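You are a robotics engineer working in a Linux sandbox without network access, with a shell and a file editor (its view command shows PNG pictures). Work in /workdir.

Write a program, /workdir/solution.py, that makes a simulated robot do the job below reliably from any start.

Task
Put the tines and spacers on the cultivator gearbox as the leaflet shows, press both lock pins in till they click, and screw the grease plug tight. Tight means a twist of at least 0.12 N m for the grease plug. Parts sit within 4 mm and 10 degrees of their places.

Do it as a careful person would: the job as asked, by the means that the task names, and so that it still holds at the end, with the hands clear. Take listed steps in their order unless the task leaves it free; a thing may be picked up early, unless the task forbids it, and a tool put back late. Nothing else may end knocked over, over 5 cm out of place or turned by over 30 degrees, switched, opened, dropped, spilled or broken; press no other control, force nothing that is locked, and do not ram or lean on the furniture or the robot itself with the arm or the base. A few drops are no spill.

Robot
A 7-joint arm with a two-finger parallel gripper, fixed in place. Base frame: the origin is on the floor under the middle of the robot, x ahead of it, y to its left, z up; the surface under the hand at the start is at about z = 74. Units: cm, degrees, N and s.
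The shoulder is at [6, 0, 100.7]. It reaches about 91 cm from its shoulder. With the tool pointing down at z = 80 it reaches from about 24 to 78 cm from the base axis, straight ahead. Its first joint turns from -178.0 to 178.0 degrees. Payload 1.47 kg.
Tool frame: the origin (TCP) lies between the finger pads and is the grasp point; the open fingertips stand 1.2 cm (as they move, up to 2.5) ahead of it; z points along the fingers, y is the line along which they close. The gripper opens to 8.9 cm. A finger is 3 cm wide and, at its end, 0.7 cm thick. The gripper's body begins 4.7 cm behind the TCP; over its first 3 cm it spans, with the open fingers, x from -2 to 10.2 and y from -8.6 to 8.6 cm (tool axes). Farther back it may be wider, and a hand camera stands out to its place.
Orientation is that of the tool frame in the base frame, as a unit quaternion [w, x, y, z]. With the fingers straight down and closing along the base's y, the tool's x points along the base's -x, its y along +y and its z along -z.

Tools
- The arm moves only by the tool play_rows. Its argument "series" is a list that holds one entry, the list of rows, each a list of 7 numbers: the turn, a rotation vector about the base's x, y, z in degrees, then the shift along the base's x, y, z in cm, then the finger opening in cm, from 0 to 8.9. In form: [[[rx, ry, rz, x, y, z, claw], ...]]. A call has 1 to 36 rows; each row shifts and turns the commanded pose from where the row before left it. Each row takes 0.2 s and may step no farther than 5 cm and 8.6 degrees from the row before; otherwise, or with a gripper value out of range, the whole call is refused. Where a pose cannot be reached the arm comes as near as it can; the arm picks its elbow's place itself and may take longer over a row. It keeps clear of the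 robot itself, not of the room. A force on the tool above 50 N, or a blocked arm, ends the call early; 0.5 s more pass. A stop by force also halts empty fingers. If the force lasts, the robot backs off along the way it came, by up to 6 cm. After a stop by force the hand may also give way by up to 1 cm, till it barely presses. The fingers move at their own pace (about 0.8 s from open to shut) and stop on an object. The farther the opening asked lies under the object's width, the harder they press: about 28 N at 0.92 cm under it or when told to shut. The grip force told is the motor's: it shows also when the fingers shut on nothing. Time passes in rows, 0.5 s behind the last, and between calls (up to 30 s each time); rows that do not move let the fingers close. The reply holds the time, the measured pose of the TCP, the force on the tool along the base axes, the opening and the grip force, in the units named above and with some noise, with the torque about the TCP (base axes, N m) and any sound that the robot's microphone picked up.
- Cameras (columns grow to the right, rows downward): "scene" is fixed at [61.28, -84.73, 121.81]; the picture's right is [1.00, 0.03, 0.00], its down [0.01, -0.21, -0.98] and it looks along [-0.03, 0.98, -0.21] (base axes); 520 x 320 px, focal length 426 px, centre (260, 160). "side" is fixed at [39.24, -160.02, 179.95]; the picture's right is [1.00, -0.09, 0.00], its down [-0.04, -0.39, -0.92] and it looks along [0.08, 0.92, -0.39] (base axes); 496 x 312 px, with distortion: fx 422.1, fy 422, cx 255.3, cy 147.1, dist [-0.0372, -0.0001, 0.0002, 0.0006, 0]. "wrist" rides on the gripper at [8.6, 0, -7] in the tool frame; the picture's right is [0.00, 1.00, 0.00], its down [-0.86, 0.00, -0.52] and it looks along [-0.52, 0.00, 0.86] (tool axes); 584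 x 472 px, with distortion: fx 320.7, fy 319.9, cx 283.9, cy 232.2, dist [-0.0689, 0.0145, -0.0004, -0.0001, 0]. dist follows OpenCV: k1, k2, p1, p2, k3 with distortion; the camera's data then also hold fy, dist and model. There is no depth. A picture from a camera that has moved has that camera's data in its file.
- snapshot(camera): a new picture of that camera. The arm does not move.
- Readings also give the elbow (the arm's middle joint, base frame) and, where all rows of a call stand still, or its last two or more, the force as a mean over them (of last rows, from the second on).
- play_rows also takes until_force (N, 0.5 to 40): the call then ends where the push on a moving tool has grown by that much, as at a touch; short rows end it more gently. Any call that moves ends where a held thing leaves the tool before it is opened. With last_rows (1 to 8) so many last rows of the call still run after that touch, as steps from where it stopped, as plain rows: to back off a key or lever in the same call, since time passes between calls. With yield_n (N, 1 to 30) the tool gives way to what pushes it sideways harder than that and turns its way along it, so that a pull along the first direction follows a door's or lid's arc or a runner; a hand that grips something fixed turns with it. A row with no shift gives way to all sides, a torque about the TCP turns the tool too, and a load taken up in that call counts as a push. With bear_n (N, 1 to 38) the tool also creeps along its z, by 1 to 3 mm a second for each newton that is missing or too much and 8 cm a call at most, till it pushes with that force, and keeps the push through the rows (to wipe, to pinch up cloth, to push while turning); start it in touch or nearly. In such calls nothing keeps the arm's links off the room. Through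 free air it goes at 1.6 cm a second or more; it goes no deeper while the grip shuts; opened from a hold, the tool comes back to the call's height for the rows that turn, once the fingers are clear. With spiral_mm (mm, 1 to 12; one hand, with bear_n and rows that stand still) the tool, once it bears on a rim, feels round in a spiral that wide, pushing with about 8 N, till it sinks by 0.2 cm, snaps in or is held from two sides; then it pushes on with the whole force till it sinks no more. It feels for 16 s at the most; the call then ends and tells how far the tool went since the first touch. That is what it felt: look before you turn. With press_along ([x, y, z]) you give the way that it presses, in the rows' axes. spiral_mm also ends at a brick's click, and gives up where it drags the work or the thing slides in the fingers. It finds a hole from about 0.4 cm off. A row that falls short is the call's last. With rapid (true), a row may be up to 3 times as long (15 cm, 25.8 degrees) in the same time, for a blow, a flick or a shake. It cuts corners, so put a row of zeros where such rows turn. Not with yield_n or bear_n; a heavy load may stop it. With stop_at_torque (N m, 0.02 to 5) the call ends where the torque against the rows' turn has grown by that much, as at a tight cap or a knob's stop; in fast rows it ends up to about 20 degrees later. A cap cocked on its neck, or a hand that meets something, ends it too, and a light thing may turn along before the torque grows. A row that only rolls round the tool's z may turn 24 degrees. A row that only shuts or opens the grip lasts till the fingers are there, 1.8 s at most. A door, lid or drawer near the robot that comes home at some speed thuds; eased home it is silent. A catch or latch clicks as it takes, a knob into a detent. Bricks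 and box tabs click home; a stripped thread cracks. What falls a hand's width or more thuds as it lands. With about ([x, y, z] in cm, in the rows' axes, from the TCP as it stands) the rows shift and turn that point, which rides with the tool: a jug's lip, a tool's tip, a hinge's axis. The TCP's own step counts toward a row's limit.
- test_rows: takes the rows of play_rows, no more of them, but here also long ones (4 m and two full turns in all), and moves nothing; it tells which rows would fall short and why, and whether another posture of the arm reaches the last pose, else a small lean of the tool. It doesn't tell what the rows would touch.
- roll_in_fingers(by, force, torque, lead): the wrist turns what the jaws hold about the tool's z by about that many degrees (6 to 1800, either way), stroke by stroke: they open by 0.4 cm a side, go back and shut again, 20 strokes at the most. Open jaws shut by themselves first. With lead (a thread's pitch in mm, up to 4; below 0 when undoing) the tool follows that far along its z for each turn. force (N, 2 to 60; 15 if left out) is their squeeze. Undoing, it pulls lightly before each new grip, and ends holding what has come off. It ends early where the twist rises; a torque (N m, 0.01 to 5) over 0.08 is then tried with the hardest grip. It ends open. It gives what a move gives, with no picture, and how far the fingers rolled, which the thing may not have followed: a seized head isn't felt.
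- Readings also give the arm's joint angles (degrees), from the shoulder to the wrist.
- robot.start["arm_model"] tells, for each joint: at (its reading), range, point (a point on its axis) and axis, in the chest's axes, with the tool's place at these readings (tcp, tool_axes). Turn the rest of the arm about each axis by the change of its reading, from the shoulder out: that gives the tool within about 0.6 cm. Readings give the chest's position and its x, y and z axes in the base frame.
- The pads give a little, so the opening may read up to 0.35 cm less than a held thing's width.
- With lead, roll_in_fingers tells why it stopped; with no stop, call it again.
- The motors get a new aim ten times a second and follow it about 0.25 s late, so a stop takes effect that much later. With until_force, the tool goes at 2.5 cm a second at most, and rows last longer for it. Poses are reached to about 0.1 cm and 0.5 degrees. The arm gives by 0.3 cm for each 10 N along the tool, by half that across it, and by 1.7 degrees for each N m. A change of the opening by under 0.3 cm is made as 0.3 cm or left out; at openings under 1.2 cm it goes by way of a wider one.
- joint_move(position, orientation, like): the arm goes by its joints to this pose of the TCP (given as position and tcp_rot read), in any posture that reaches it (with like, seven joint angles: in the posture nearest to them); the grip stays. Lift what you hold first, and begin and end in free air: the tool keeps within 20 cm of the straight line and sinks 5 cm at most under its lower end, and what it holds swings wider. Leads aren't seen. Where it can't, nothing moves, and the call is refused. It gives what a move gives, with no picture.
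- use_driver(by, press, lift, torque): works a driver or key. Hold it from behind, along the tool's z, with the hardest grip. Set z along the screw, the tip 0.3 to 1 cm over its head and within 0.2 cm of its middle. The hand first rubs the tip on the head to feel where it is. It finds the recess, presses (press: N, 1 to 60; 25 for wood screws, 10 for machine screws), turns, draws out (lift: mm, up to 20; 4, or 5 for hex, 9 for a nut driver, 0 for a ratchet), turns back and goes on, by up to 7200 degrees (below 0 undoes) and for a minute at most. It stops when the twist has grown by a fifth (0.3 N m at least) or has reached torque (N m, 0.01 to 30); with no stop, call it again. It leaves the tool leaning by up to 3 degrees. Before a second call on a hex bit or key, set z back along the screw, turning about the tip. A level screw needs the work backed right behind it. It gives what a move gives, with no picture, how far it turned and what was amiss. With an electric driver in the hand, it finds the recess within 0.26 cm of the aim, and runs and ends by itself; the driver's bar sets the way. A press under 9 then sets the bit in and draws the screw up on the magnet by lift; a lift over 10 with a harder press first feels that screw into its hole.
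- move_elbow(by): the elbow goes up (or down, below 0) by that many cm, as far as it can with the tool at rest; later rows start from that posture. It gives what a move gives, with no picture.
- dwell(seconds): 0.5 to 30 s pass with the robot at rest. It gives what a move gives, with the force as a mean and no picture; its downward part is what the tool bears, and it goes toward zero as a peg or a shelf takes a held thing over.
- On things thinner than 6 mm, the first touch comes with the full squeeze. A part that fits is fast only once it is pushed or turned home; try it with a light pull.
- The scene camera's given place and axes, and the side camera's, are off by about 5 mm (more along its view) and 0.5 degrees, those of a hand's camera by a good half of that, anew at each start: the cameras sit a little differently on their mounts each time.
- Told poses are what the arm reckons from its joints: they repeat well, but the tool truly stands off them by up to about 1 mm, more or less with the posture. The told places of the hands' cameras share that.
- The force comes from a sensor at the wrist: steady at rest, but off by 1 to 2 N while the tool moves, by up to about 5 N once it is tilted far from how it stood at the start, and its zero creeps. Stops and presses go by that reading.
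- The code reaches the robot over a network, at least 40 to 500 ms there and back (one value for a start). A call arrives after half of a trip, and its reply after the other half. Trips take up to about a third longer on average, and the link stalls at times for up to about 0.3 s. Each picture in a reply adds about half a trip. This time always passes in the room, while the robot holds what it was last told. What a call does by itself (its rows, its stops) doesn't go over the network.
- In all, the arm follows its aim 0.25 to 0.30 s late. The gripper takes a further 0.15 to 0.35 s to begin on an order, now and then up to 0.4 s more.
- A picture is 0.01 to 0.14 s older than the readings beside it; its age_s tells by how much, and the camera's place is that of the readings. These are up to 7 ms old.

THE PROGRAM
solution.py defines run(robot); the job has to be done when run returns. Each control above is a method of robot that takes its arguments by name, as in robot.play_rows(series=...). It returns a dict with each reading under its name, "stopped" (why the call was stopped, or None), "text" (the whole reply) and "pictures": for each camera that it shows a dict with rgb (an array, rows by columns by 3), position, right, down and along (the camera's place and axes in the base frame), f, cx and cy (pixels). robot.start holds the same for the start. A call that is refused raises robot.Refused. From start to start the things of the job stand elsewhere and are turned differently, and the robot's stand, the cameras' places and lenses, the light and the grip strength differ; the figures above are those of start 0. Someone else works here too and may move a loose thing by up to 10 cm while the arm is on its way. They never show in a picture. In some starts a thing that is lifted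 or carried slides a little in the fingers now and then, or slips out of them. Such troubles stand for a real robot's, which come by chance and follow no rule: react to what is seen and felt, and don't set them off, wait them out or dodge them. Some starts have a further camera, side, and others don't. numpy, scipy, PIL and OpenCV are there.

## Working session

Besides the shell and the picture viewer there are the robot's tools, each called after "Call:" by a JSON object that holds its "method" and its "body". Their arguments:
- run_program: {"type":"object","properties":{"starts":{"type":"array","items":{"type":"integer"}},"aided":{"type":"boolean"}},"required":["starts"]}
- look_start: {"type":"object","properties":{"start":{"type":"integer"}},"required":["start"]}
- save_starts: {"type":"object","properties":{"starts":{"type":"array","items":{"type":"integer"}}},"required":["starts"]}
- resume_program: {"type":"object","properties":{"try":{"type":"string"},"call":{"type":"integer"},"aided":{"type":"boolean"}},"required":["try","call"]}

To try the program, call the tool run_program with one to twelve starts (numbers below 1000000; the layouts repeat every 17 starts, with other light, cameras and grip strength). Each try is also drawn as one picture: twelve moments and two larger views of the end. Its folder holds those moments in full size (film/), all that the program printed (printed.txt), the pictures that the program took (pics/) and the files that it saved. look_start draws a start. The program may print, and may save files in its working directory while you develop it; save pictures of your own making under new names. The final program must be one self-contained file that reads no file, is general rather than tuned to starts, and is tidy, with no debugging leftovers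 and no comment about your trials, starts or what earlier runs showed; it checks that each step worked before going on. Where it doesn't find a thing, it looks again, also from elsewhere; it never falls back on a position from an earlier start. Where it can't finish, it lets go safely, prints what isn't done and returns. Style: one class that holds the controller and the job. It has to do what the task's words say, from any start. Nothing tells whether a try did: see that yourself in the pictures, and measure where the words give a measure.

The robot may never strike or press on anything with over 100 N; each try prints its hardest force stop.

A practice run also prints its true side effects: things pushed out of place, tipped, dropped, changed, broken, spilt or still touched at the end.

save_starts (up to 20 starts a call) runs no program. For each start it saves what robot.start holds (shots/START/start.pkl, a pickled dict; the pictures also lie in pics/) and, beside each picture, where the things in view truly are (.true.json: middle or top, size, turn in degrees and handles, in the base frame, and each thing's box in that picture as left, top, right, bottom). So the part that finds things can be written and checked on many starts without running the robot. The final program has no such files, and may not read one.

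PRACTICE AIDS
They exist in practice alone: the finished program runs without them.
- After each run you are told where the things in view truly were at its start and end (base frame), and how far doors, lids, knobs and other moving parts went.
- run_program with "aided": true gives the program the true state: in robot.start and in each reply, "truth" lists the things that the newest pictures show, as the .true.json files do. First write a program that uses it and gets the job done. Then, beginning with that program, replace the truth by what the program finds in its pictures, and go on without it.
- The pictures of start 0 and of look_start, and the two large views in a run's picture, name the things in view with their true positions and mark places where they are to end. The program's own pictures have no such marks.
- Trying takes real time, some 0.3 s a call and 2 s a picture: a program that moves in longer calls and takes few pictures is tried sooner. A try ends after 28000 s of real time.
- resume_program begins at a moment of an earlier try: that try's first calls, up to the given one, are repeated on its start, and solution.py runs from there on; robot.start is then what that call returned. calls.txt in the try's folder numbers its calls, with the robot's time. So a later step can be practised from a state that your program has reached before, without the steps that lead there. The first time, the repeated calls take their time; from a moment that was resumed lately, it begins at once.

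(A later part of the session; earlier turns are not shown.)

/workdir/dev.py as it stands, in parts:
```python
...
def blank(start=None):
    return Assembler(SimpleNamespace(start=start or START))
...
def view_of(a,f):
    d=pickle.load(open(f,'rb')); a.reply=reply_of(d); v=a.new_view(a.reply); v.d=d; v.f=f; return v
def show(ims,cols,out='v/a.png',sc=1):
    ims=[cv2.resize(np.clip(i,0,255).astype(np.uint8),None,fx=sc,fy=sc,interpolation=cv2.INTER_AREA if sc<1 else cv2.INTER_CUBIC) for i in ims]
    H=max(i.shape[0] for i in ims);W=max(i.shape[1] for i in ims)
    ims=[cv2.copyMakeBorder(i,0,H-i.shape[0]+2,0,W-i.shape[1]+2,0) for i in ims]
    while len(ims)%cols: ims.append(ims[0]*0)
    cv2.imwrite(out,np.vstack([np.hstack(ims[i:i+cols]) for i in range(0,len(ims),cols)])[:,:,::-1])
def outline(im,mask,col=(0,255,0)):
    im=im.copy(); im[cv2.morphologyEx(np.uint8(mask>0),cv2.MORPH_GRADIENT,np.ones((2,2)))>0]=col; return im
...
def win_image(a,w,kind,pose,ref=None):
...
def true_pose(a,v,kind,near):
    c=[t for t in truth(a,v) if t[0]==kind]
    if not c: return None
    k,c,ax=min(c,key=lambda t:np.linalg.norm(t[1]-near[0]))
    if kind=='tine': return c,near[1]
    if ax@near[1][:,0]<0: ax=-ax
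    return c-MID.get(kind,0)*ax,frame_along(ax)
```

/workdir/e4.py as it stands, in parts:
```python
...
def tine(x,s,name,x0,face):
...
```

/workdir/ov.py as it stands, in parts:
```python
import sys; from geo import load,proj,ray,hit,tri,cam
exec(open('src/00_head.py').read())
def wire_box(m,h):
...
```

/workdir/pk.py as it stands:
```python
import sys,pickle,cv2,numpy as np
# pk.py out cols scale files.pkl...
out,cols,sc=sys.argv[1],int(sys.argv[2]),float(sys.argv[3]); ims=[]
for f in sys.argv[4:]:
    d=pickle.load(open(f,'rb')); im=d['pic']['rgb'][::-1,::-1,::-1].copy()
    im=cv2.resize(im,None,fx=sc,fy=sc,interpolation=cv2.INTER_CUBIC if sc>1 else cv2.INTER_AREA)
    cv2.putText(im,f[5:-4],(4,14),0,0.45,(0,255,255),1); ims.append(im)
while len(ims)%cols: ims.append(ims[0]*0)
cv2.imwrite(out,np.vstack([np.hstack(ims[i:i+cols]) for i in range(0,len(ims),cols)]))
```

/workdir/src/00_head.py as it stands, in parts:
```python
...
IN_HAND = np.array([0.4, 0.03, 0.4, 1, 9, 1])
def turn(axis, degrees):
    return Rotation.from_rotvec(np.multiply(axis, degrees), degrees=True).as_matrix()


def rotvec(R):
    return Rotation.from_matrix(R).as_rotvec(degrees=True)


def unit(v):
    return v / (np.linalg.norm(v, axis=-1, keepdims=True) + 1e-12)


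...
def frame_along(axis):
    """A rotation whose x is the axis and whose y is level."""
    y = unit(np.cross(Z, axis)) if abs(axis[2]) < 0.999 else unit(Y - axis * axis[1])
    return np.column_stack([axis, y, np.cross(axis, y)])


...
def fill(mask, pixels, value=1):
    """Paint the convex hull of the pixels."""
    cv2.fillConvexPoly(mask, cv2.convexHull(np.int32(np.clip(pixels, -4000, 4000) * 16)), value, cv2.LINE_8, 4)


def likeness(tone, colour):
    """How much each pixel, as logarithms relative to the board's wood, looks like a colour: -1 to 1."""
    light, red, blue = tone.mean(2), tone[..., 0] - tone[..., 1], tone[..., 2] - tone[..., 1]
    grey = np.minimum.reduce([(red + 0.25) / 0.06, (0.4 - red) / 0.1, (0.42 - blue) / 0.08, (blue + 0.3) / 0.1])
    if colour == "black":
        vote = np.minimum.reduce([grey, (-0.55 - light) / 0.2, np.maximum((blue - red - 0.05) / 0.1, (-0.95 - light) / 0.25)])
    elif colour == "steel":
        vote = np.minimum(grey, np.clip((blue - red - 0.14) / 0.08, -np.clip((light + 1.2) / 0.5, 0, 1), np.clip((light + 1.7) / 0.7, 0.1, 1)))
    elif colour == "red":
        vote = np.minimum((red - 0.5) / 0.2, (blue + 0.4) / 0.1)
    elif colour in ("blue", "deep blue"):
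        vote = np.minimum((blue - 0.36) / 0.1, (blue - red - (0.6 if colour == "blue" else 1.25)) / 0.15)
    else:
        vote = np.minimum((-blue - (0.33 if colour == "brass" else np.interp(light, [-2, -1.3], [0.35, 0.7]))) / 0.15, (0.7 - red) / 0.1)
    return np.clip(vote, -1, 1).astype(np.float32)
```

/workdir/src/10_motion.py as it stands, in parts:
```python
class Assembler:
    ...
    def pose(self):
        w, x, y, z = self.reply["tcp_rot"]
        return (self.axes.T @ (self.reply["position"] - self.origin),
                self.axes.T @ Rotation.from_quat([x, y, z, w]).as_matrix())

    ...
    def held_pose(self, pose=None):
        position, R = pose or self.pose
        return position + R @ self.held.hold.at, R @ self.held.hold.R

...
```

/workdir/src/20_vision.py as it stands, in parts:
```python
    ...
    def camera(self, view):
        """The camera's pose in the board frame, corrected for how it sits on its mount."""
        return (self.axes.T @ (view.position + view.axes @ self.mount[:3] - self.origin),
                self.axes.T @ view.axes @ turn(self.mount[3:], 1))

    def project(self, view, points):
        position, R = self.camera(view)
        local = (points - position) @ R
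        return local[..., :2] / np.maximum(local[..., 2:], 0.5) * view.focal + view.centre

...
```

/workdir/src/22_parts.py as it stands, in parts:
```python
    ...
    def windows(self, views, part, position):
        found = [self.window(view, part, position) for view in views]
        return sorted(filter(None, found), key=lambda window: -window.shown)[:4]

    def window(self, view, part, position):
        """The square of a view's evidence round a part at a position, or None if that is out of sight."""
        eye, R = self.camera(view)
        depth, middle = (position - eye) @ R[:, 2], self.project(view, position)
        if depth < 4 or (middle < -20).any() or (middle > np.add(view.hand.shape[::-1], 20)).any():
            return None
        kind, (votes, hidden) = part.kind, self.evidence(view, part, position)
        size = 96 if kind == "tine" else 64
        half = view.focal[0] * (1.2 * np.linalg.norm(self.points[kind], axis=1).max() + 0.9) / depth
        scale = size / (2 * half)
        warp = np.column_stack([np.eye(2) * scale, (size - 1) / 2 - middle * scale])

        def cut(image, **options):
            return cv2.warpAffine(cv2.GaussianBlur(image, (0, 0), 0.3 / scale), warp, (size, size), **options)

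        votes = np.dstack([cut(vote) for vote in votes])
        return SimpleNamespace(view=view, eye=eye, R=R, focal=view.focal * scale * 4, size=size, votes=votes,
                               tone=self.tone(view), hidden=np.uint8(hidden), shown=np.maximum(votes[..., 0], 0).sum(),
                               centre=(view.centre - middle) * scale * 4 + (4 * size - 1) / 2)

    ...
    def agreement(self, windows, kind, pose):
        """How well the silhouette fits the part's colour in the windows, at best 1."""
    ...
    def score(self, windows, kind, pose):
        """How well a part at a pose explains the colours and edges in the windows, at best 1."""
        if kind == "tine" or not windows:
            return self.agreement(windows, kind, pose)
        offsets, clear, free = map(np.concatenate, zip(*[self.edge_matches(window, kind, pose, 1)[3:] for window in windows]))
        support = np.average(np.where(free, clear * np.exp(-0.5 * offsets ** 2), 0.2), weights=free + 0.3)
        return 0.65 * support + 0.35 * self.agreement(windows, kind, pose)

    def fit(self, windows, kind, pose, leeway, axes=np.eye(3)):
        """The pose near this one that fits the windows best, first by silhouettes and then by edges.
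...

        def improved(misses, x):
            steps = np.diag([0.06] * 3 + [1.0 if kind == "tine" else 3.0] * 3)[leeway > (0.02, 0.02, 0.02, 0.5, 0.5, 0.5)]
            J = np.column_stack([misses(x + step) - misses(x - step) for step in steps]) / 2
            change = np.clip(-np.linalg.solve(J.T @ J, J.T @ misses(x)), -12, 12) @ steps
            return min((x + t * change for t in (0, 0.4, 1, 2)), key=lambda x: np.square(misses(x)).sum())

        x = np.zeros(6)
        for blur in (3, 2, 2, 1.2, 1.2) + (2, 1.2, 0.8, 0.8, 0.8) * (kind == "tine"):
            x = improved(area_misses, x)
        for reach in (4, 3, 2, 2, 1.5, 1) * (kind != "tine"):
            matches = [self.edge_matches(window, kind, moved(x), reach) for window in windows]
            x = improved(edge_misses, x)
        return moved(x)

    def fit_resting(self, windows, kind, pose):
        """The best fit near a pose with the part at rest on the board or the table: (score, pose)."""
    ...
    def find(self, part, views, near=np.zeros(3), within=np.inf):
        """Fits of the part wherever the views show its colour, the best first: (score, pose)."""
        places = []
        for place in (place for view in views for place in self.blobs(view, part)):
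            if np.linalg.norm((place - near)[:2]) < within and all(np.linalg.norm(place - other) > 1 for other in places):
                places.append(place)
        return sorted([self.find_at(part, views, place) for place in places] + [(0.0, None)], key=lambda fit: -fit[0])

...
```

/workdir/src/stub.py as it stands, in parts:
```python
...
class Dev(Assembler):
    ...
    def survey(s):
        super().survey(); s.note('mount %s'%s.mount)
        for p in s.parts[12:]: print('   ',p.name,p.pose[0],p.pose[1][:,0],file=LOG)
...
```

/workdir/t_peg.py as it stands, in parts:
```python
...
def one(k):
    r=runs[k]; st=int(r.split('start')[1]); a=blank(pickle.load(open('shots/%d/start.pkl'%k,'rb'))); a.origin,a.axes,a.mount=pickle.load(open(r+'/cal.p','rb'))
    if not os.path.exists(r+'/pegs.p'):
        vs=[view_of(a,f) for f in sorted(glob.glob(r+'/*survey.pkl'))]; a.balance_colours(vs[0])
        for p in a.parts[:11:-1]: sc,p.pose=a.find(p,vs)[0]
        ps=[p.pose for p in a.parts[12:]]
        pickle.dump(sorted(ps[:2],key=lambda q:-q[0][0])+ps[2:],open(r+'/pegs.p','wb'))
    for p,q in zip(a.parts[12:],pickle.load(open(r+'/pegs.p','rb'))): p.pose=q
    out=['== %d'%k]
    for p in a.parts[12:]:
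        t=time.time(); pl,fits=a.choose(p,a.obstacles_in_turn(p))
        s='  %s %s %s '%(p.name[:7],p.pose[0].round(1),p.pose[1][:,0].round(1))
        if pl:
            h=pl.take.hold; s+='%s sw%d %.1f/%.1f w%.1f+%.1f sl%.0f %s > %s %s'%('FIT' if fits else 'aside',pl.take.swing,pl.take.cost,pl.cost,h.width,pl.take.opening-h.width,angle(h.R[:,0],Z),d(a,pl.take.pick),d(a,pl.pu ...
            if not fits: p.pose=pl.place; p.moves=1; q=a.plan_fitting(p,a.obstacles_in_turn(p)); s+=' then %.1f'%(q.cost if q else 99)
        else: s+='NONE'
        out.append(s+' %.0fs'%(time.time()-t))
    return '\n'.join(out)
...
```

View /workdir/v/a.png

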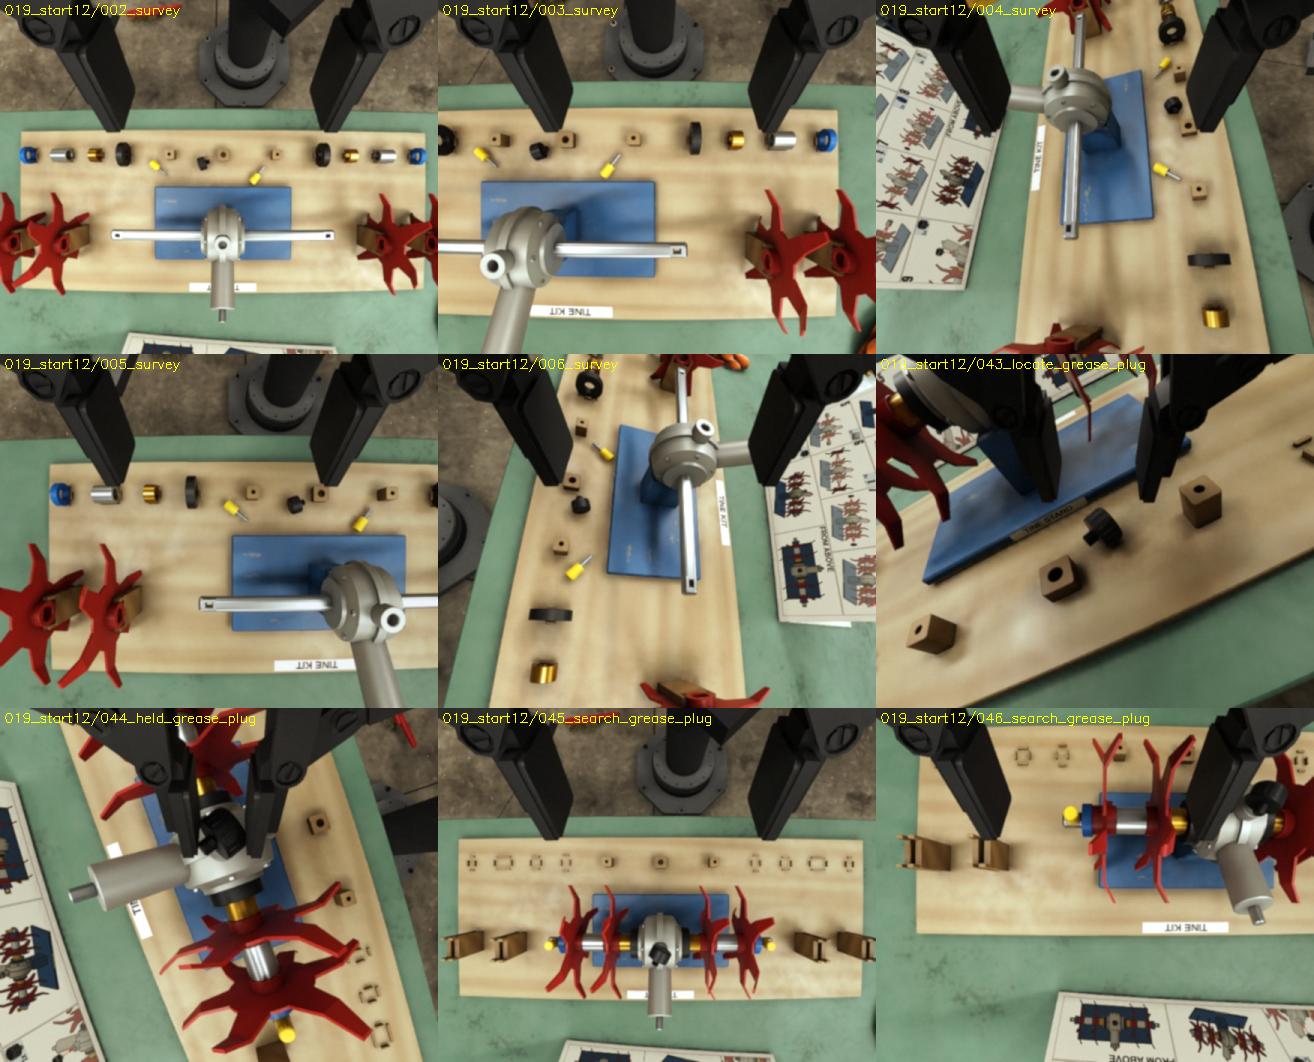

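```bash
cd /workdir && cat >> dev.py <<'E'
def load(f,start=None):
    "assembler in the state of a saved look"
    d=pickle.load(open(f,'rb')); st=int(f.split('start')[1].split('/')[0])
    a=blank(pickle.load(open('shots/%d/start.pkl'%(st%17),'rb')))
    a.origin,a.axes,a.mount,a.wood=d['origin'],d['axes'],d['mount'],d['wood']; a.parts=d['parts']; a.held=d['held']
    return a,view_of(a,f)
E
cat > t12.py <<'E'
from dev import *
r='runs/019_start12/'
a,v=load(r+'043_locate_grease_plug.pkl'); p=a.parts[14]; wrong=p.pose; p.pose=None
tp=true_pose(a,v,p.kind,(wrong[0],frame_along(-X)))
ims=[]
def rep(views,label):
    w=a.windows(views,p,wrong[0])
    t=time.time(); best=a.find(p,views,wrong[0],3)[0]
    tf=a.fit_resting(w,p.kind,tp)
    print(label,'wrong %.2f'%a.score(w,p.kind,wrong),'true %.2f'%a.score(w,p.kind,tp),'truefit %.2f'%tf[0],tf[1][1][:,0],'found %.2f'%best[0],best[1][0],best[1][1][:,0],'%.1fs'%(time.time()-t), 'agr',a.agreement(w,p.kind,best[1]),a.agreement(w,p.kind,tf[1]))
    for x in w: ims.append(win_image(a,x,p.kind,best[1],tf[1]))
rep([v],'near')
a2,_=load(r+'007_search_right_lock_pin.pkl'); a.parts=a2.parts; p=a.parts[14]; p.pose=None; a.parts[13].pose=None
rep([view_of(a,f) for f in sorted(glob.glob(r+'*survey.pkl'))],'survey')
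show(ims,3)
E
export OMP_NUM_THREADS=1 OPENBLAS_NUM_THREADS=1; python t12.py
```

```text
near wrong 0.46 true 0.32 truefit 0.54 [-0.97 -0.25  0.  ] found 0.50 [  3.76 -11.32   0.65] [0. 0. 1.] 0.3s agr 0.7299183011049067 0.7627283930772312
survey wrong 0.66 true 0.46 truefit 0.76 [-0.95 -0.31  0.  ] found 0.66 [  3.88 -11.39   1.34] [-0.06  0.73 -0.68] 1.1s agr 0.7615238202529723 0.8377857451217405
```

View /workdir/v/a.png

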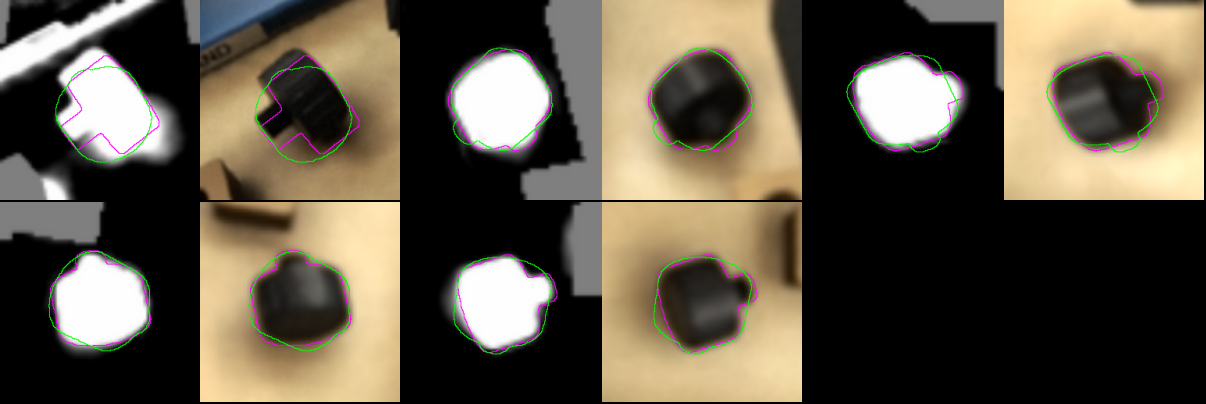

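```bash
cd /workdir && python pk.py v/a.png 3 0.75 runs/019_start6/034*.pkl runs/019_start6/042*.pkl runs/019_start1/032*.pkl runs/019_start6/029*.pkl runs/019_start6/028*.pkl runs/019_start6/027*.pkl; grep -h "held err" runs/01[89]*/log.txt | awk '{$1="";print}' | sed 's/ c \[.*//; s/#[0-9]* held err mm//; s/right //; s/left //' | sort | awk '{printf "%s;", $0} END {print ""}' | sed 's/ tilt 90\/90//g' | cut -c1-3000
```

```text
 dust cap [ 2 0 -1]; dust cap [-1 1 0]; dust cap [-2 1 0]; dust cap [0 0 0]; dust cap [0 0 0]; dust cap [0 0 0]; dust cap [0 0 1]; dust cap [1 0 0]; dust cap [1 1 1]; dust cap [2 0 0]; end collar [ 0 -1 0]; end collar [ 1 0 -1]; end collar [ 1 0 -1]; end collar [ 2 -1 0]; end collar [-1 0 -1]; end collar [-2 0 1]; end collar [-2 1 1]; end collar [0 0 0]; end collar [0 0 1]; end collar [1 0 0]; grease plug [ 1 1 -1] tilt 180/0; grease plug [-1 0 -1] tilt 180/1; grease plug [-1 0 1] tilt 180/0; grease plug [-3 -1 0] tilt 179/99; grease plug [1 1 1] tilt 180/0; lock pin [ 0 0 -1] tilt 90/89; lock pin [ 0 0 -2] tilt 180/0; lock pin [ 0 0 -3] tilt 180/0; lock pin [ 0 0 -3] tilt 180/1; lock pin [ 0 0 -3] tilt 180/1; lock pin [ 1 0 -1] tilt 180/1; lock pin [ 1 0 -1]; lock pin [-1 -1 0]; lock pin [-1 -1 1] tilt 180/1; lock pin [-1 0 -1] tilt 180/0; lock pin [-1 0 0]; lock pin [0 0 0] tilt 180/0; lock pin [0 0 3] tilt 90/88; lock pin [0 1 1] tilt 180/2; lock pin [1 0 2]; lock pin [1 1 0] tilt 180/0; lock pin [1 4 0]; lock pin [2 0 1]; lock pin [4 0 0]; long spacer [ 2 0 -1]; long spacer [-1 0 0]; long spacer [-1 1 0]; long spacer [-2 0 0]; long spacer [0 1 0]; long spacer [1 0 0]; long spacer [1 1 0]; long spacer [1 1 1]; long spacer [2 1 0]; long spacer [2 1 0]; short spacer [ 0 0 -1]; short spacer [ 1 0 -1]; short spacer [-1 0 1]; short spacer [-3 0 0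]; short spacer [0 0 0]; short spacer [0 0 0]; short spacer [1 0 0]; short spacer [1 1 2] tilt 90/102; short spacer [2 0 1]; short spacer [2 1 0]; tine [ 0 -1 -1]; tine [ 0 -1 -1]; tine [ 0 -1 0]; tine [ 0 -2 -1]; tine [ 0 2 -2]; tine [ 1 -1 -1]; tine [ 1 -1 -2]; tine [ 1 -1 -2]; tine [ 1 -1 -2] tilt 90/91; tine [ 1 -1 1]; tine [ 1 0 -1]; tine [ 1 1 -1] tilt 90/91; tine [-1 -1 0]; tine [-1 0 -1]; tine [-1 0 0]; tine [0 0 0]; tine [0 0 0] CHANGED [-0.22 0.01 0.37] [ 1. -2. 1.] err mm[ 0 4 -1]; tine [0 1 0]; tine [0 1 0]; tine [1 1 6];
```

View /workdir/v/a.png

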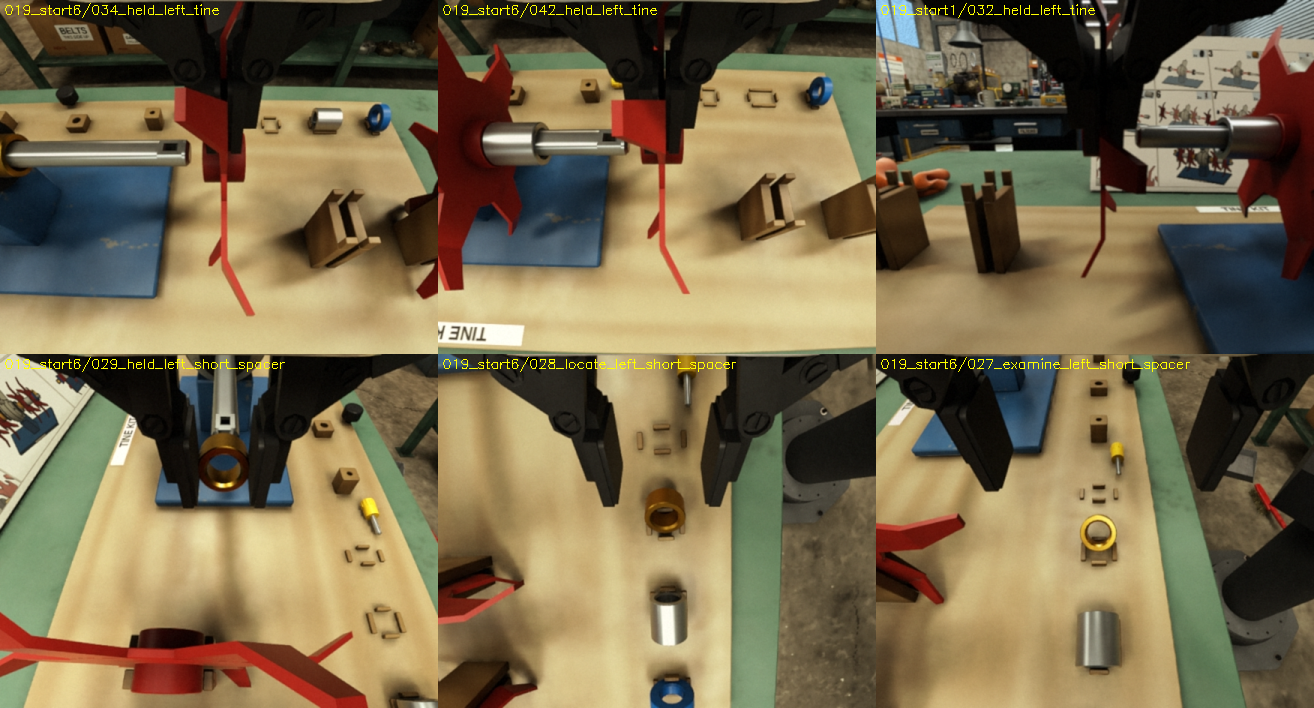

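```bash
cd /workdir && cat > t13.py <<'E'
from dev import *
from multiprocessing import Pool
fs=sorted(glob.glob('runs/01[89]*/*held_*tine.pkl')+glob.glob('runs/0[2-9]*/*held_*tine.pkl'))
def one(f):
    a,v=load(f); p=a.held; b=a.held_pose(); tp=true_pose(a,v,'tine',b); R=a.pose[1]
    rng=np.random.default_rng(1); out=[]
    for k in range(3):
        g=b if k==0 else (tp[0]+R@(rng.normal(size=3)*[.3,0,.4]),turn(R[:,1],rng.normal()*4)@b[1])
        w=a.windows([v],p,g[0]); q=a.fit(w,'tine',g,IN_HAND,R)
        out.append('%s>%s %3.0f (%.2f>%.2f)'%((R.T@(g[0]-tp[0])*10)[::2].round().astype(int),(R.T@(q[0]-tp[0])*10)[::2].round().astype(int),(R.T@rotvec(q[1]@b[1].T))[1],a.score(w,'tine',g),a.score(w,'tine',q)))
        if k==0: im=win_image(a,w[0],'tine',q,tp)
    return f[9:22]+' '+' | '.join(out),im
with Pool(2) as P: r=P.map(one,fs)
print('\n'.join(x[0] for x in r)); show([x[1] for x in r][:20],4,sc=0.85)
E
export OMP_NUM_THREADS=1 OPENBLAS_NUM_THREADS=1; python t13.py
```

```text
start0/022_he [-1  1]>[-1  0]   4 (0.24>0.45) | [1 1]>[ 0 -1]   3 (-0.11>0.41) | [ 3 -2]>[ 1 -3]   3 (0.27>0.40)
start0/024_he [2 0]>[0 1]  -1 (0.06>0.09) | [1 1]>[-2  3]  -2 (-0.02>0.10) | [ 3 -2]>[ 0 -1]  -1 (-0.02>0.08)
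start0/030_he [-1  2]>[-1  2]   4 (0.11>0.42) | [1 1]>[-1  0]   3 (-0.21>0.38) | [ 3 -2]>[ 1 -2]   3 (0.21>0.36)
start0/032_he [2 0]>[-1  2]  -2 (0.07>0.10) | [1 1]>[-1  2]  -2 (-0.05>0.11) | [ 3 -2]>[ 0 -1]  -2 (-0.01>0.10)
start1/022_he [0 1]>[0 2]   3 (0.21>0.38) | [1 1]>[0 2]   4 (-0.07>0.38) | [ 3 -2]>[ 2 -1]   3 (0.33>0.36)
start1/024_he [1 0]>[1 0]   3 (0.15>0.27) | [1 1]>[0 1]   3 (-0.07>0.27) | [ 3 -2]>[ 3 -2]   3 (0.25>0.25)
start1/030_he [0 2]>[-1  2]   3 (0.21>0.39) | [1 1]>[0 1]   3 (-0.09>0.37) | [ 3 -2]>[ 2 -1]   3 (0.32>0.34)
start1/032_he [0 0]>[-2  3]  -2 (0.00>0.12) | [1 1]>[-2  4]  -1 (-0.02>0.12) | [ 3 -2]>[-1  1]  -2 (-0.06>0.09)
start12/024_h [0 0]>[-1  1]   2 (0.15>0.28) | [1 1]>[-2  3]   3 (-0.10>0.27) | [ 3 -2]>[1 0]   3 (0.15>0.24)
start12/026_h [-2  0]>[-1  1]   3 (0.28>0.40) | [1 1]>[-1  1]   3 (-0.15>0.38) | [ 3 -2]>[ 1 -1]   2 (0.28>0.37)
start12/032_h [1 1]>[0 0]   2 (0.10>0.14) | [1 1]>[0 0]   2 (-0.03>0.15) | [ 3 -2]>[ 2 -4]   2 (0.12>0.15)
start12/034_h [-1  0]>[-1  0]   3 (0.20>0.30) | [1 1]>[-1  1]   3 (-0.09>0.29) | [ 3 -2]>[ 1 -1]   4 (0.20>0.27)
start4/022_he [-1  1]>[0 0]   3 (0.27>0.43) | [1 1]>[0 0]   3 (-0.02>0.43) | [ 3 -2]>[ 2 -2]   3 (0.33>0.40)
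start4/024_he [0 2]>[0 2]   4 (0.24>0.47) | [1 1]>[1 1]   3 (0.04>0.43) | [ 3 -2]>[ 2 -2]   3 (0.33>0.39)
start4/030_he [-2  1]>[-1  1]   3 (0.14>0.35) | [1 1]>[0 1]   3 (-0.16>0.34) | [ 3 -2]>[ 2 -1]   3 (0.20>0.28)
start4/032_he [-1  1]>[-1  2]   3 (0.16>0.38) | [1 1]>[1 1]   3 (-0.19>0.34) | [ 3 -2]>[ 2 -2]   3 (0.23>0.29)
start6/032_he [0 1]>[0 1]   3 (0.12>0.35) | [1 1]>[0 1]   3 (-0.14>0.34) | [ 3 -2]>[ 2 -2]   3 (0.28>0.34)
start6/034_he [ 1 -5]>[ 1 -4]   2 (0.37>0.44) | [1 1]>[ 1 -1]   3 (0.10>0.46) | [ 3 -2]>[ 2 -3]   3 (0.36>0.43)
start6/040_he [1 1]>[0 1]   3 (0.15>0.28) | [1 1]>[1 1]   3 (-0.15>0.28) | [ 3 -2]>[ 2 -1]   3 (0.22>0.25)
start6/042_he [1 2]>[1 1]   3 (0.20>0.40) | [1 1]>[0 1]   3 (-0.08>0.39) | [ 3 -2]>[ 3 -2]   3 (0.36>0.37)
```

View /workdir/v/a.png

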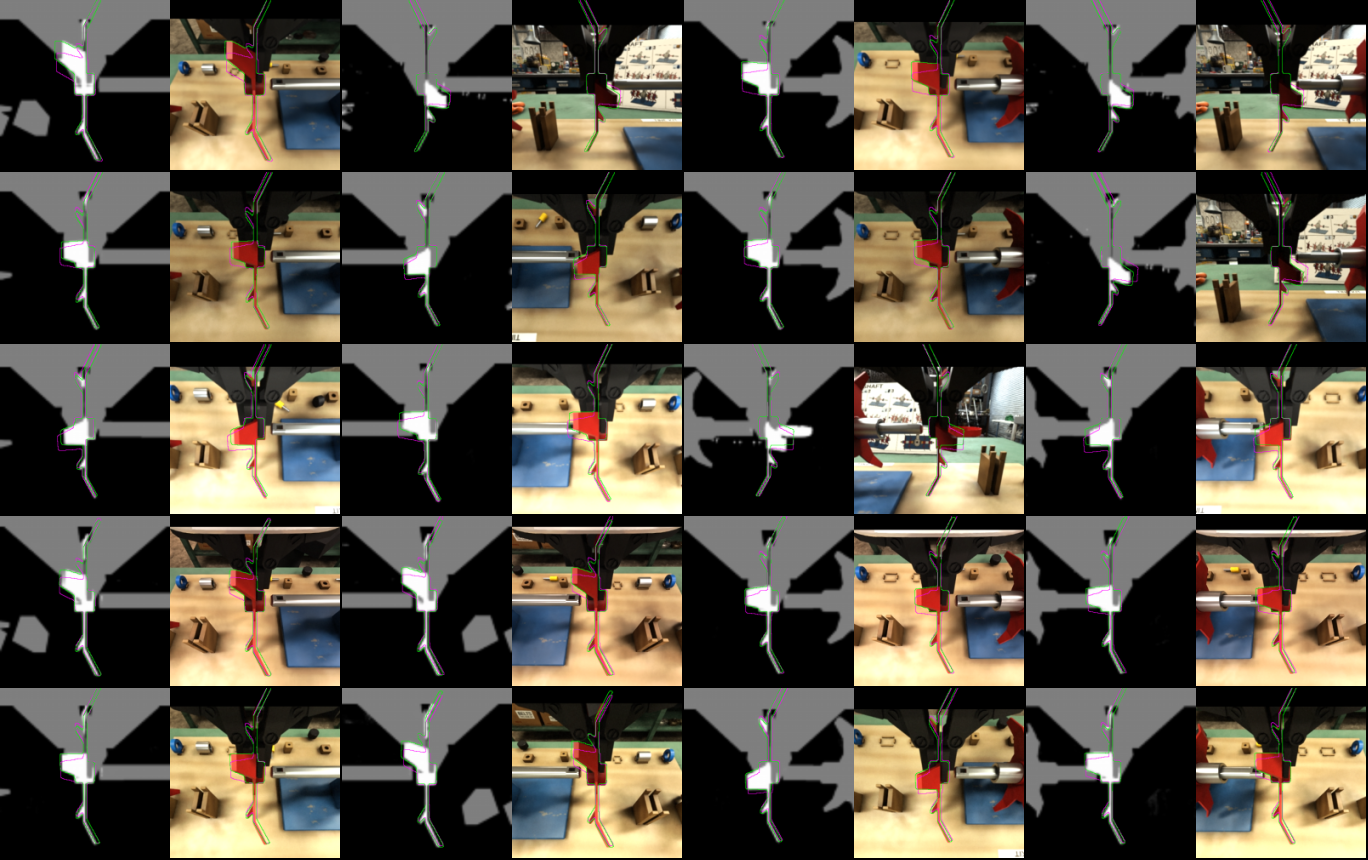

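```bash
cd /workdir && cat > t14.py <<'E'
from dev import *
ims=[]
def ov(a,v,pose,S=640):
    pts=np.vstack([a.project(v,pose[0]+pc@pose[1].T) for pc in a.pieces['tine']]); lo,hi=pts.min(0)-8,pts.max(0)+8
    sc=S/(hi-lo).max(); W=np.column_stack([np.eye(2)*sc,-lo*sc]); im=np.clip(cv2.warpAffine(v.rgb,W,(S,S),flags=cv2.INTER_CUBIC)*1.3,0,255)
    m=np.zeros((S,S),np.uint8)
    for pc in a.pieces['tine']: fill(m,(a.project(v,pose[0]+pc@pose[1].T)-lo)*sc)
    return outline(im,m)[::-1,::-1]
if __name__=='__main__':
  c=[]
  for f in sorted(glob.glob('runs/019_start[46]/*locate*.pkl')+glob.glob('runs/018*/*.pkl')):
    a,v=load(f)
    if not a.mount.any(): continue
    for p in a.parts:
        if p.kind=='tine' and p.pose is not None and p is not a.held:
            e,R=a.camera(v); px=a.project(v,p.pose[0]); d=p.pose[0]-e
            if d@R[:,2]>5 and 90<px[0]<490 and 150<px[1]<400: c.append((abs(unit(d)[0])**1.5/np.linalg.norm(d),f,p.name,p.pose))
  c.sort(key=lambda x:-x[0])
  for s,f,n,pose in c[:4]:
    a,v=load(f); print(f,n,pose[0]); ims.append(ov(a,v,pose))
  show(ims,2)
E
export OMP_NUM_THREADS=1 OPENBLAS_NUM_THREADS=1; python t14.py
```

```text
runs/018_start0/038_held_right_lock_pin.pkl right tine [12.4  0.  11. ]
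runs/018_start0/040_held_left_lock_pin.pkl left tine [-12.53   0.    11.  ]
runs/018_start0/038_held_right_lock_pin.pkl right tine [ 7.  0. 11.]
runs/018_start0/040_held_left_lock_pin.pkl left tine [-7.09  0.   11.  ]
```

View /workdir/v/a.png

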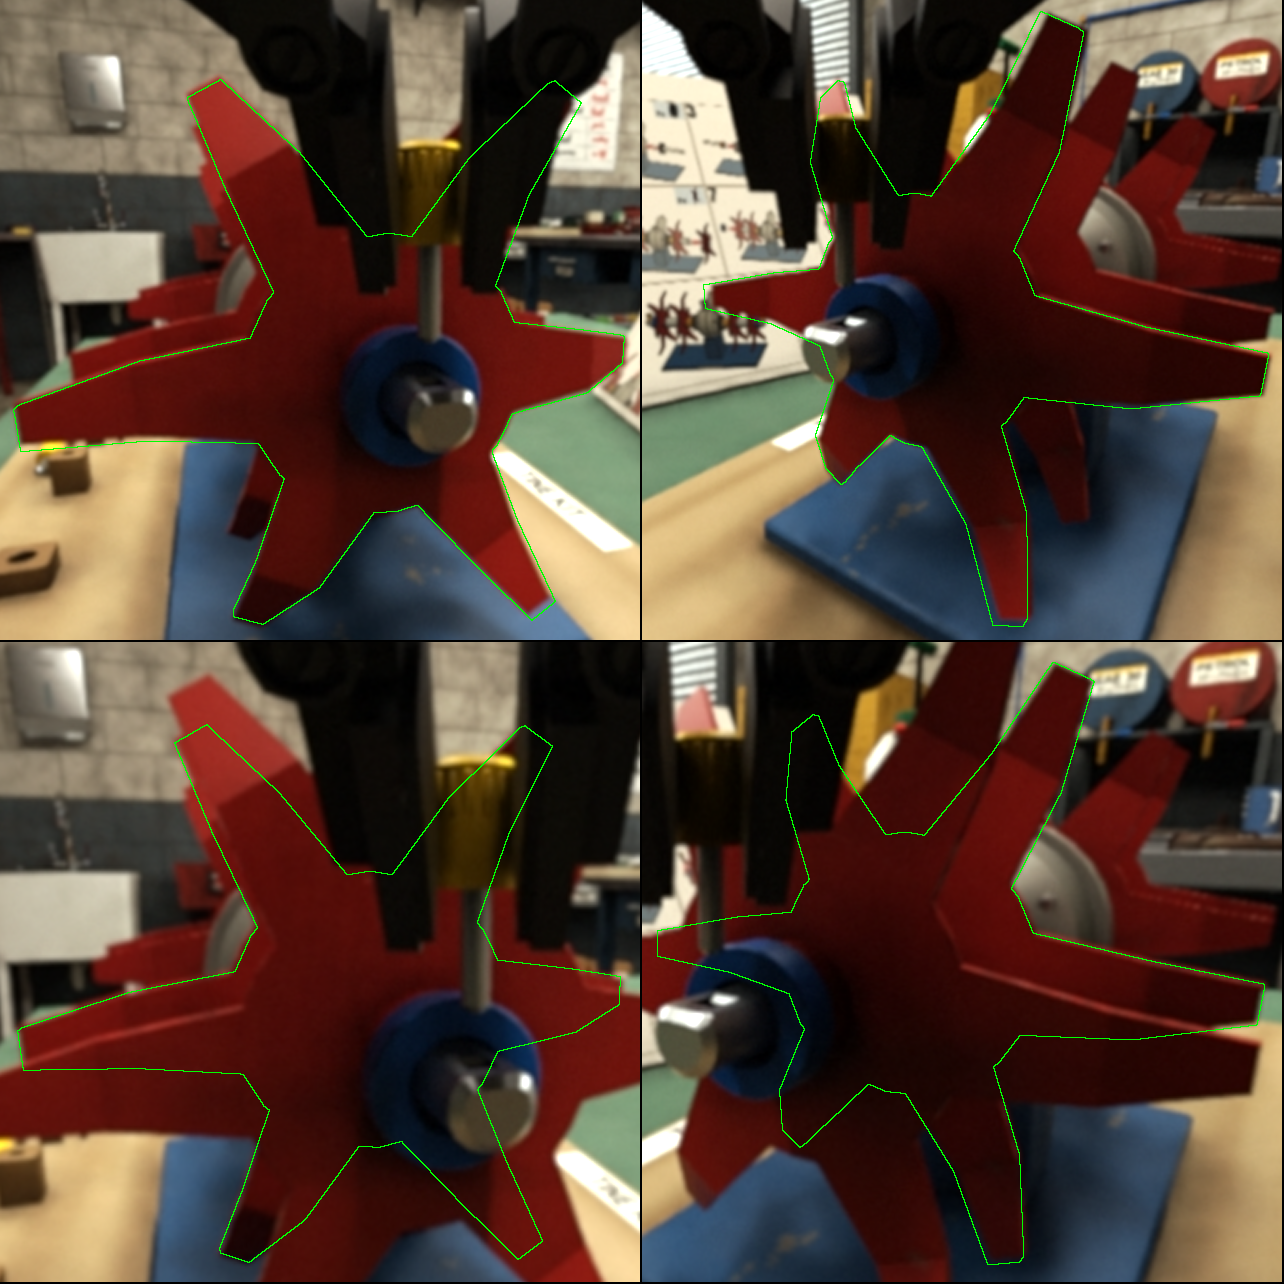

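```bash
cd /workdir && python - <<'E'
f='src/00_head.py'; s=open(f).read()
s=s.replace("""        vote = np.minimum((red - 0.5) / 0.2, (blue + 0.4) / 0.1)
""","""        vote = np.maximum(np.minimum((red - np.interp(light, [-2.6, -1.8], [0.2, 0.5])) / 0.2, (blue + 0.4) / 0.1), np.minimum(-(light + 2.6) / 0.5, 0))
""")
open(f,'w').write(s)
f='src/22_parts.py'; s=open(f).read()
s=s.replace('size = 96 if kind == "tine" else 64','size = 160 if kind == "tine" else 64')
s=s.replace('''(2, 1.2, 0.8, 0.8, 0.8) * (kind == "tine")''','''(2, 1.2, 0.8, 0.8, 0.8, 0.8) * (kind == "tine")''')
open(f,'w').write(s)
E
export OMP_NUM_THREADS=1 OPENBLAS_NUM_THREADS=1; time python t13.py
```

```text
start0/022_he [-1  1]>[-1 -1]   4 (0.27>0.51) | [1 1]>[-1 -1]   4 (-0.06>0.49) | [ 3 -2]>[ 0 -3]   4 (0.30>0.46)
start0/024_he [2 0]>[-2  3]  -2 (0.15>0.20) | [1 1]>[-2  5]  -2 (0.05>0.21) | [ 3 -2]>[-1  1]  -2 (0.07>0.18)
start0/030_he [-1  2]>[-1  2]   4 (0.16>0.47) | [1 1]>[-1  1]   4 (-0.16>0.48) | [ 3 -2]>[0 0]   4 (0.23>0.46)
start0/032_he [2 0]>[-2  1]  -2 (0.15>0.18) | [1 1]>[-2  2]  -2 (0.02>0.19) | [ 3 -2]>[-1  1]  -2 (0.06>0.18)
start1/022_he [0 1]>[0 2]   3 (0.27>0.44) | [1 1]>[1 2]   4 (-0.01>0.44) | [ 3 -2]>[2 0]   4 (0.38>0.42)
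start1/024_he [1 0]>[1 0]   3 (0.21>0.34) | [1 1]>[0 1]   3 (-0.01>0.36) | [ 3 -2]>[ 2 -1]   3 (0.31>0.34)
start1/030_he [0 2]>[0 2]   4 (0.26>0.46) | [1 1]>[0 1]   3 (-0.03>0.46) | [ 3 -2]>[1 0]   3 (0.38>0.43)
start1/032_he [0 0]>[-3  5]  -1 (0.06>0.21) | [1 1]>[-3  6]  -1 (0.02>0.21) | [ 3 -2]>[-2  5]  -1 (-0.02>0.20)
start12/024_h [0 0]>[-1  2]   3 (0.18>0.35) | [1 1]>[-1  4]   4 (-0.08>0.34) | [ 3 -2]>[0 1]   3 (0.16>0.32)
start12/026_h [-2  0]>[-1  2]   4 (0.33>0.46) | [1 1]>[0 1]   4 (-0.12>0.45) | [ 3 -2]>[ 1 -1]   3 (0.30>0.45)
start12/032_h [1 1]>[ 0 -2]   1 (0.19>0.22) | [1 1]>[0 0]   2 (0.03>0.20) | [ 3 -2]>[ 2 -5]   1 (0.18>0.20)
start12/034_h [-1  0]>[-1  1]   3 (0.23>0.37) | [1 1]>[0 1]   4 (-0.06>0.35) | [ 3 -2]>[1 0]   4 (0.22>0.33)
start4/022_he [-1  1]>[0 0]   3 (0.31>0.50) | [1 1]>[0 1]   4 (0.03>0.50) | [ 3 -2]>[ 1 -1]   3 (0.36>0.48)
start4/024_he [0 2]>[1 2]   4 (0.28>0.54) | [1 1]>[1 1]   4 (0.08>0.52) | [ 3 -2]>[1 0]   4 (0.35>0.51)
start4/030_he [-2  1]>[-1  2]   4 (0.18>0.44) | [1 1]>[0 2]   4 (-0.12>0.43) | [ 3 -2]>[1 0]   3 (0.23>0.41)
start4/032_he [-1  1]>[0 1]   3 (0.21>0.46) | [1 1]>[0 1]   3 (-0.15>0.45) | [ 3 -2]>[ 1 -1]   3 (0.26>0.42)
start6/032_he [0 1]>[0 2]   4 (0.20>0.47) | [1 1]>[0 1]   4 (-0.06>0.46) | [ 3 -2]>[ 1 -1]   4 (0.33>0.44)
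start6/034_he [ 1 -5]>[ 2 -4]   3 (0.40>0.52) | [1 1]>[1 0]   4 (0.15>0.54) | [ 3 -2]>[ 2 -2]   4 (0.39>0.52)
start6/040_he [1 1]>[1 1]   2 (0.19>0.36) | [1 1]>[1 2]   3 (-0.13>0.37) | [ 3 -2]>[2 0]   3 (0.26>0.34)
start6/042_he [1 2]>[1 0]   3 (0.25>0.45) | [1 1]>[ 1 -1]   3 (-0.01>0.46) | [ 3 -2]>[ 2 -2]   2 (0.40>0.44)
real	0m6.544s
user	0m10.653s
sys	0m0.275s
```

```bash
cd /workdir && python - <<'E'
f='src/22_parts.py'; s=open(f).read()
s=s.replace('''steps = np.diag([0.06] * 3 + [1.0 if kind == "tine" else 3.0] * 3)''','''steps = np.diag(np.repeat((0.15, 1.0) if kind == "tine" else (0.06, 3.0), 3))''')
open(f,'w').write(s)
f='t13.py'; s=open(f).read()
s=s.replace("g=b if k==0 else (tp[0]+R@(rng.normal(size=3)*[.3,0,.4]),turn(R[:,1],rng.normal()*4)@b[1])","dn=unit(-Z+R[:,1]*R[2,1]); A=np.column_stack([np.cross(R[:,1],dn),R[:,1],dn]); g=(b[0]-dn*0.6*k,turn(R[:,1],rng.normal()*4*(k>0))@b[1])")
s=s.replace("a.fit(w,'tine',g,IN_HAND,R)","a.fit(w,'tine',g,np.array([.01,.01,.6,.1,9,.1]),A)")
open(f,'w').write(s)
E
export OMP_NUM_THREADS=1 OPENBLAS_NUM_THREADS=1; time python t13.py
```

```text
start0/022_he [-1  1]>[-1 -2]   3 (0.27>0.44) | [-1 -5]>[-1 -2]   3 (0.35>0.43) | [ -1 -11]>[-1 -2]   3 (0.23>0.44)
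start0/024_he [2 0]>[ 1 -2]  -2 (0.15>0.17) | [-2 -5]>[ 1 -2]  -2 (-0.00>0.16) | [-6 -9]>[-5 -8]  -8 (-0.06>0.10)
start0/030_he [-1  2]>[-1  1]   4 (0.16>0.44) | [ 0 -4]>[-1  0]   4 (0.32>0.42) | [  1 -10]>[-1  0]   3 (0.20>0.41)
start0/032_he [2 0]>[ 0 -1]  -2 (0.15>0.16) | [-2 -4]>[ 0 -2]  -2 (-0.02>0.16) | [-6 -9]>[ -9 -12] -13 (-0.07>0.13)
start1/022_he [0 1]>[0 4]   4 (0.27>0.44) | [ 1 -5]>[0 3]   4 (0.25>0.44) | [  2 -11]>[0 1]   3 (0.14>0.42)
start1/024_he [1 0]>[1 0]   3 (0.21>0.33) | [ 3 -6]>[ 2 -1]   3 (0.26>0.32) | [  5 -11]>[ 2 -3]   3 (0.21>0.30)
start1/030_he [0 2]>[-1  3]   4 (0.26>0.45) | [ 1 -4]>[-1  2]   3 (0.29>0.44) | [  2 -10]>[0 1]   3 (0.17>0.43)
start1/032_he [0 0]>[ 0 -1]  -2 (0.06>0.10) | [-4 -5]>[ 0 -1]  -3 (-0.03>0.10) | [-8 -9]>[-1 -2]  -4 (-0.09>0.10)
start12/024_h [0 0]>[-2  7]   4 (0.18>0.34) | [ 2 -5]>[-1  4]   4 (0.16>0.32) | [  4 -11]>[-1  2]   3 (0.09>0.30)
start12/026_h [-2  0]>[-2  3]   4 (0.33>0.44) | [-1 -6]>[-2  1]   3 (0.20>0.42) | [  0 -12]>[-2  0]   2 (0.10>0.41)
start12/032_h [1 1]>[0 0]   1 (0.19>0.21) | [-3 -4]>[-1 -1]   1 (0.12>0.21) | [-7 -8]>[-1 -2]   1 (-0.02>0.20)
start12/034_h [-1  0]>[-2  3]   3 (0.23>0.36) | [ 1 -6]>[-1  1]   3 (0.24>0.34) | [  3 -11]>[-1 -1]   3 (0.18>0.32)
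start4/022_he [-1  1]>[-1  1]   3 (0.31>0.44) | [-1 -5]>[-1  0]   2 (0.26>0.42) | [ -1 -11]>[-1 -1]   2 (0.16>0.40)
start4/024_he [0 2]>[0 1]   3 (0.28>0.43) | [ 0 -4]>[ 0 -1]   3 (0.28>0.41) | [  0 -10]>[0 0]   3 (0.18>0.41)
start4/030_he [-2  1]>[-2  2]   3 (0.18>0.36) | [-1 -5]>[-2  1]   3 (0.19>0.35) | [  0 -11]>[-1  0]   2 (0.09>0.34)
start4/032_he [-1  1]>[-1  2]   3 (0.21>0.38) | [ 0 -4]>[-1  1]   3 (0.23>0.37) | [  1 -10]>[-1 -1]   2 (0.13>0.35)
start6/032_he [0 1]>[1 0]   3 (0.20>0.40) | [ 1 -5]>[ 1 -1]   3 (0.30>0.39) | [  2 -11]>[ 1 -2]   3 (0.19>0.38)
start6/034_he [ 1 -5]>[ 1 -3]   2 (0.40>0.47) | [  1 -11]>[ 1 -3]   2 (0.23>0.47) | [  1 -17]>[ 1 -5]   1 (0.12>0.45)
start6/040_he [1 1]>[1 1]   2 (0.19>0.34) | [ 2 -4]>[ 1 -1]   2 (0.22>0.33) | [  4 -10]>[ 1 -1]   2 (0.15>0.32)
start6/042_he [1 2]>[ 1 -1]   3 (0.25>0.41) | [ 2 -4]>[ 1 -1]   3 (0.32>0.40) | [  3 -10]>[ 2 -2]   2 (0.22>0.39)
real	0m5.114s
user	0m6.867s
sys	0m0.292s
```

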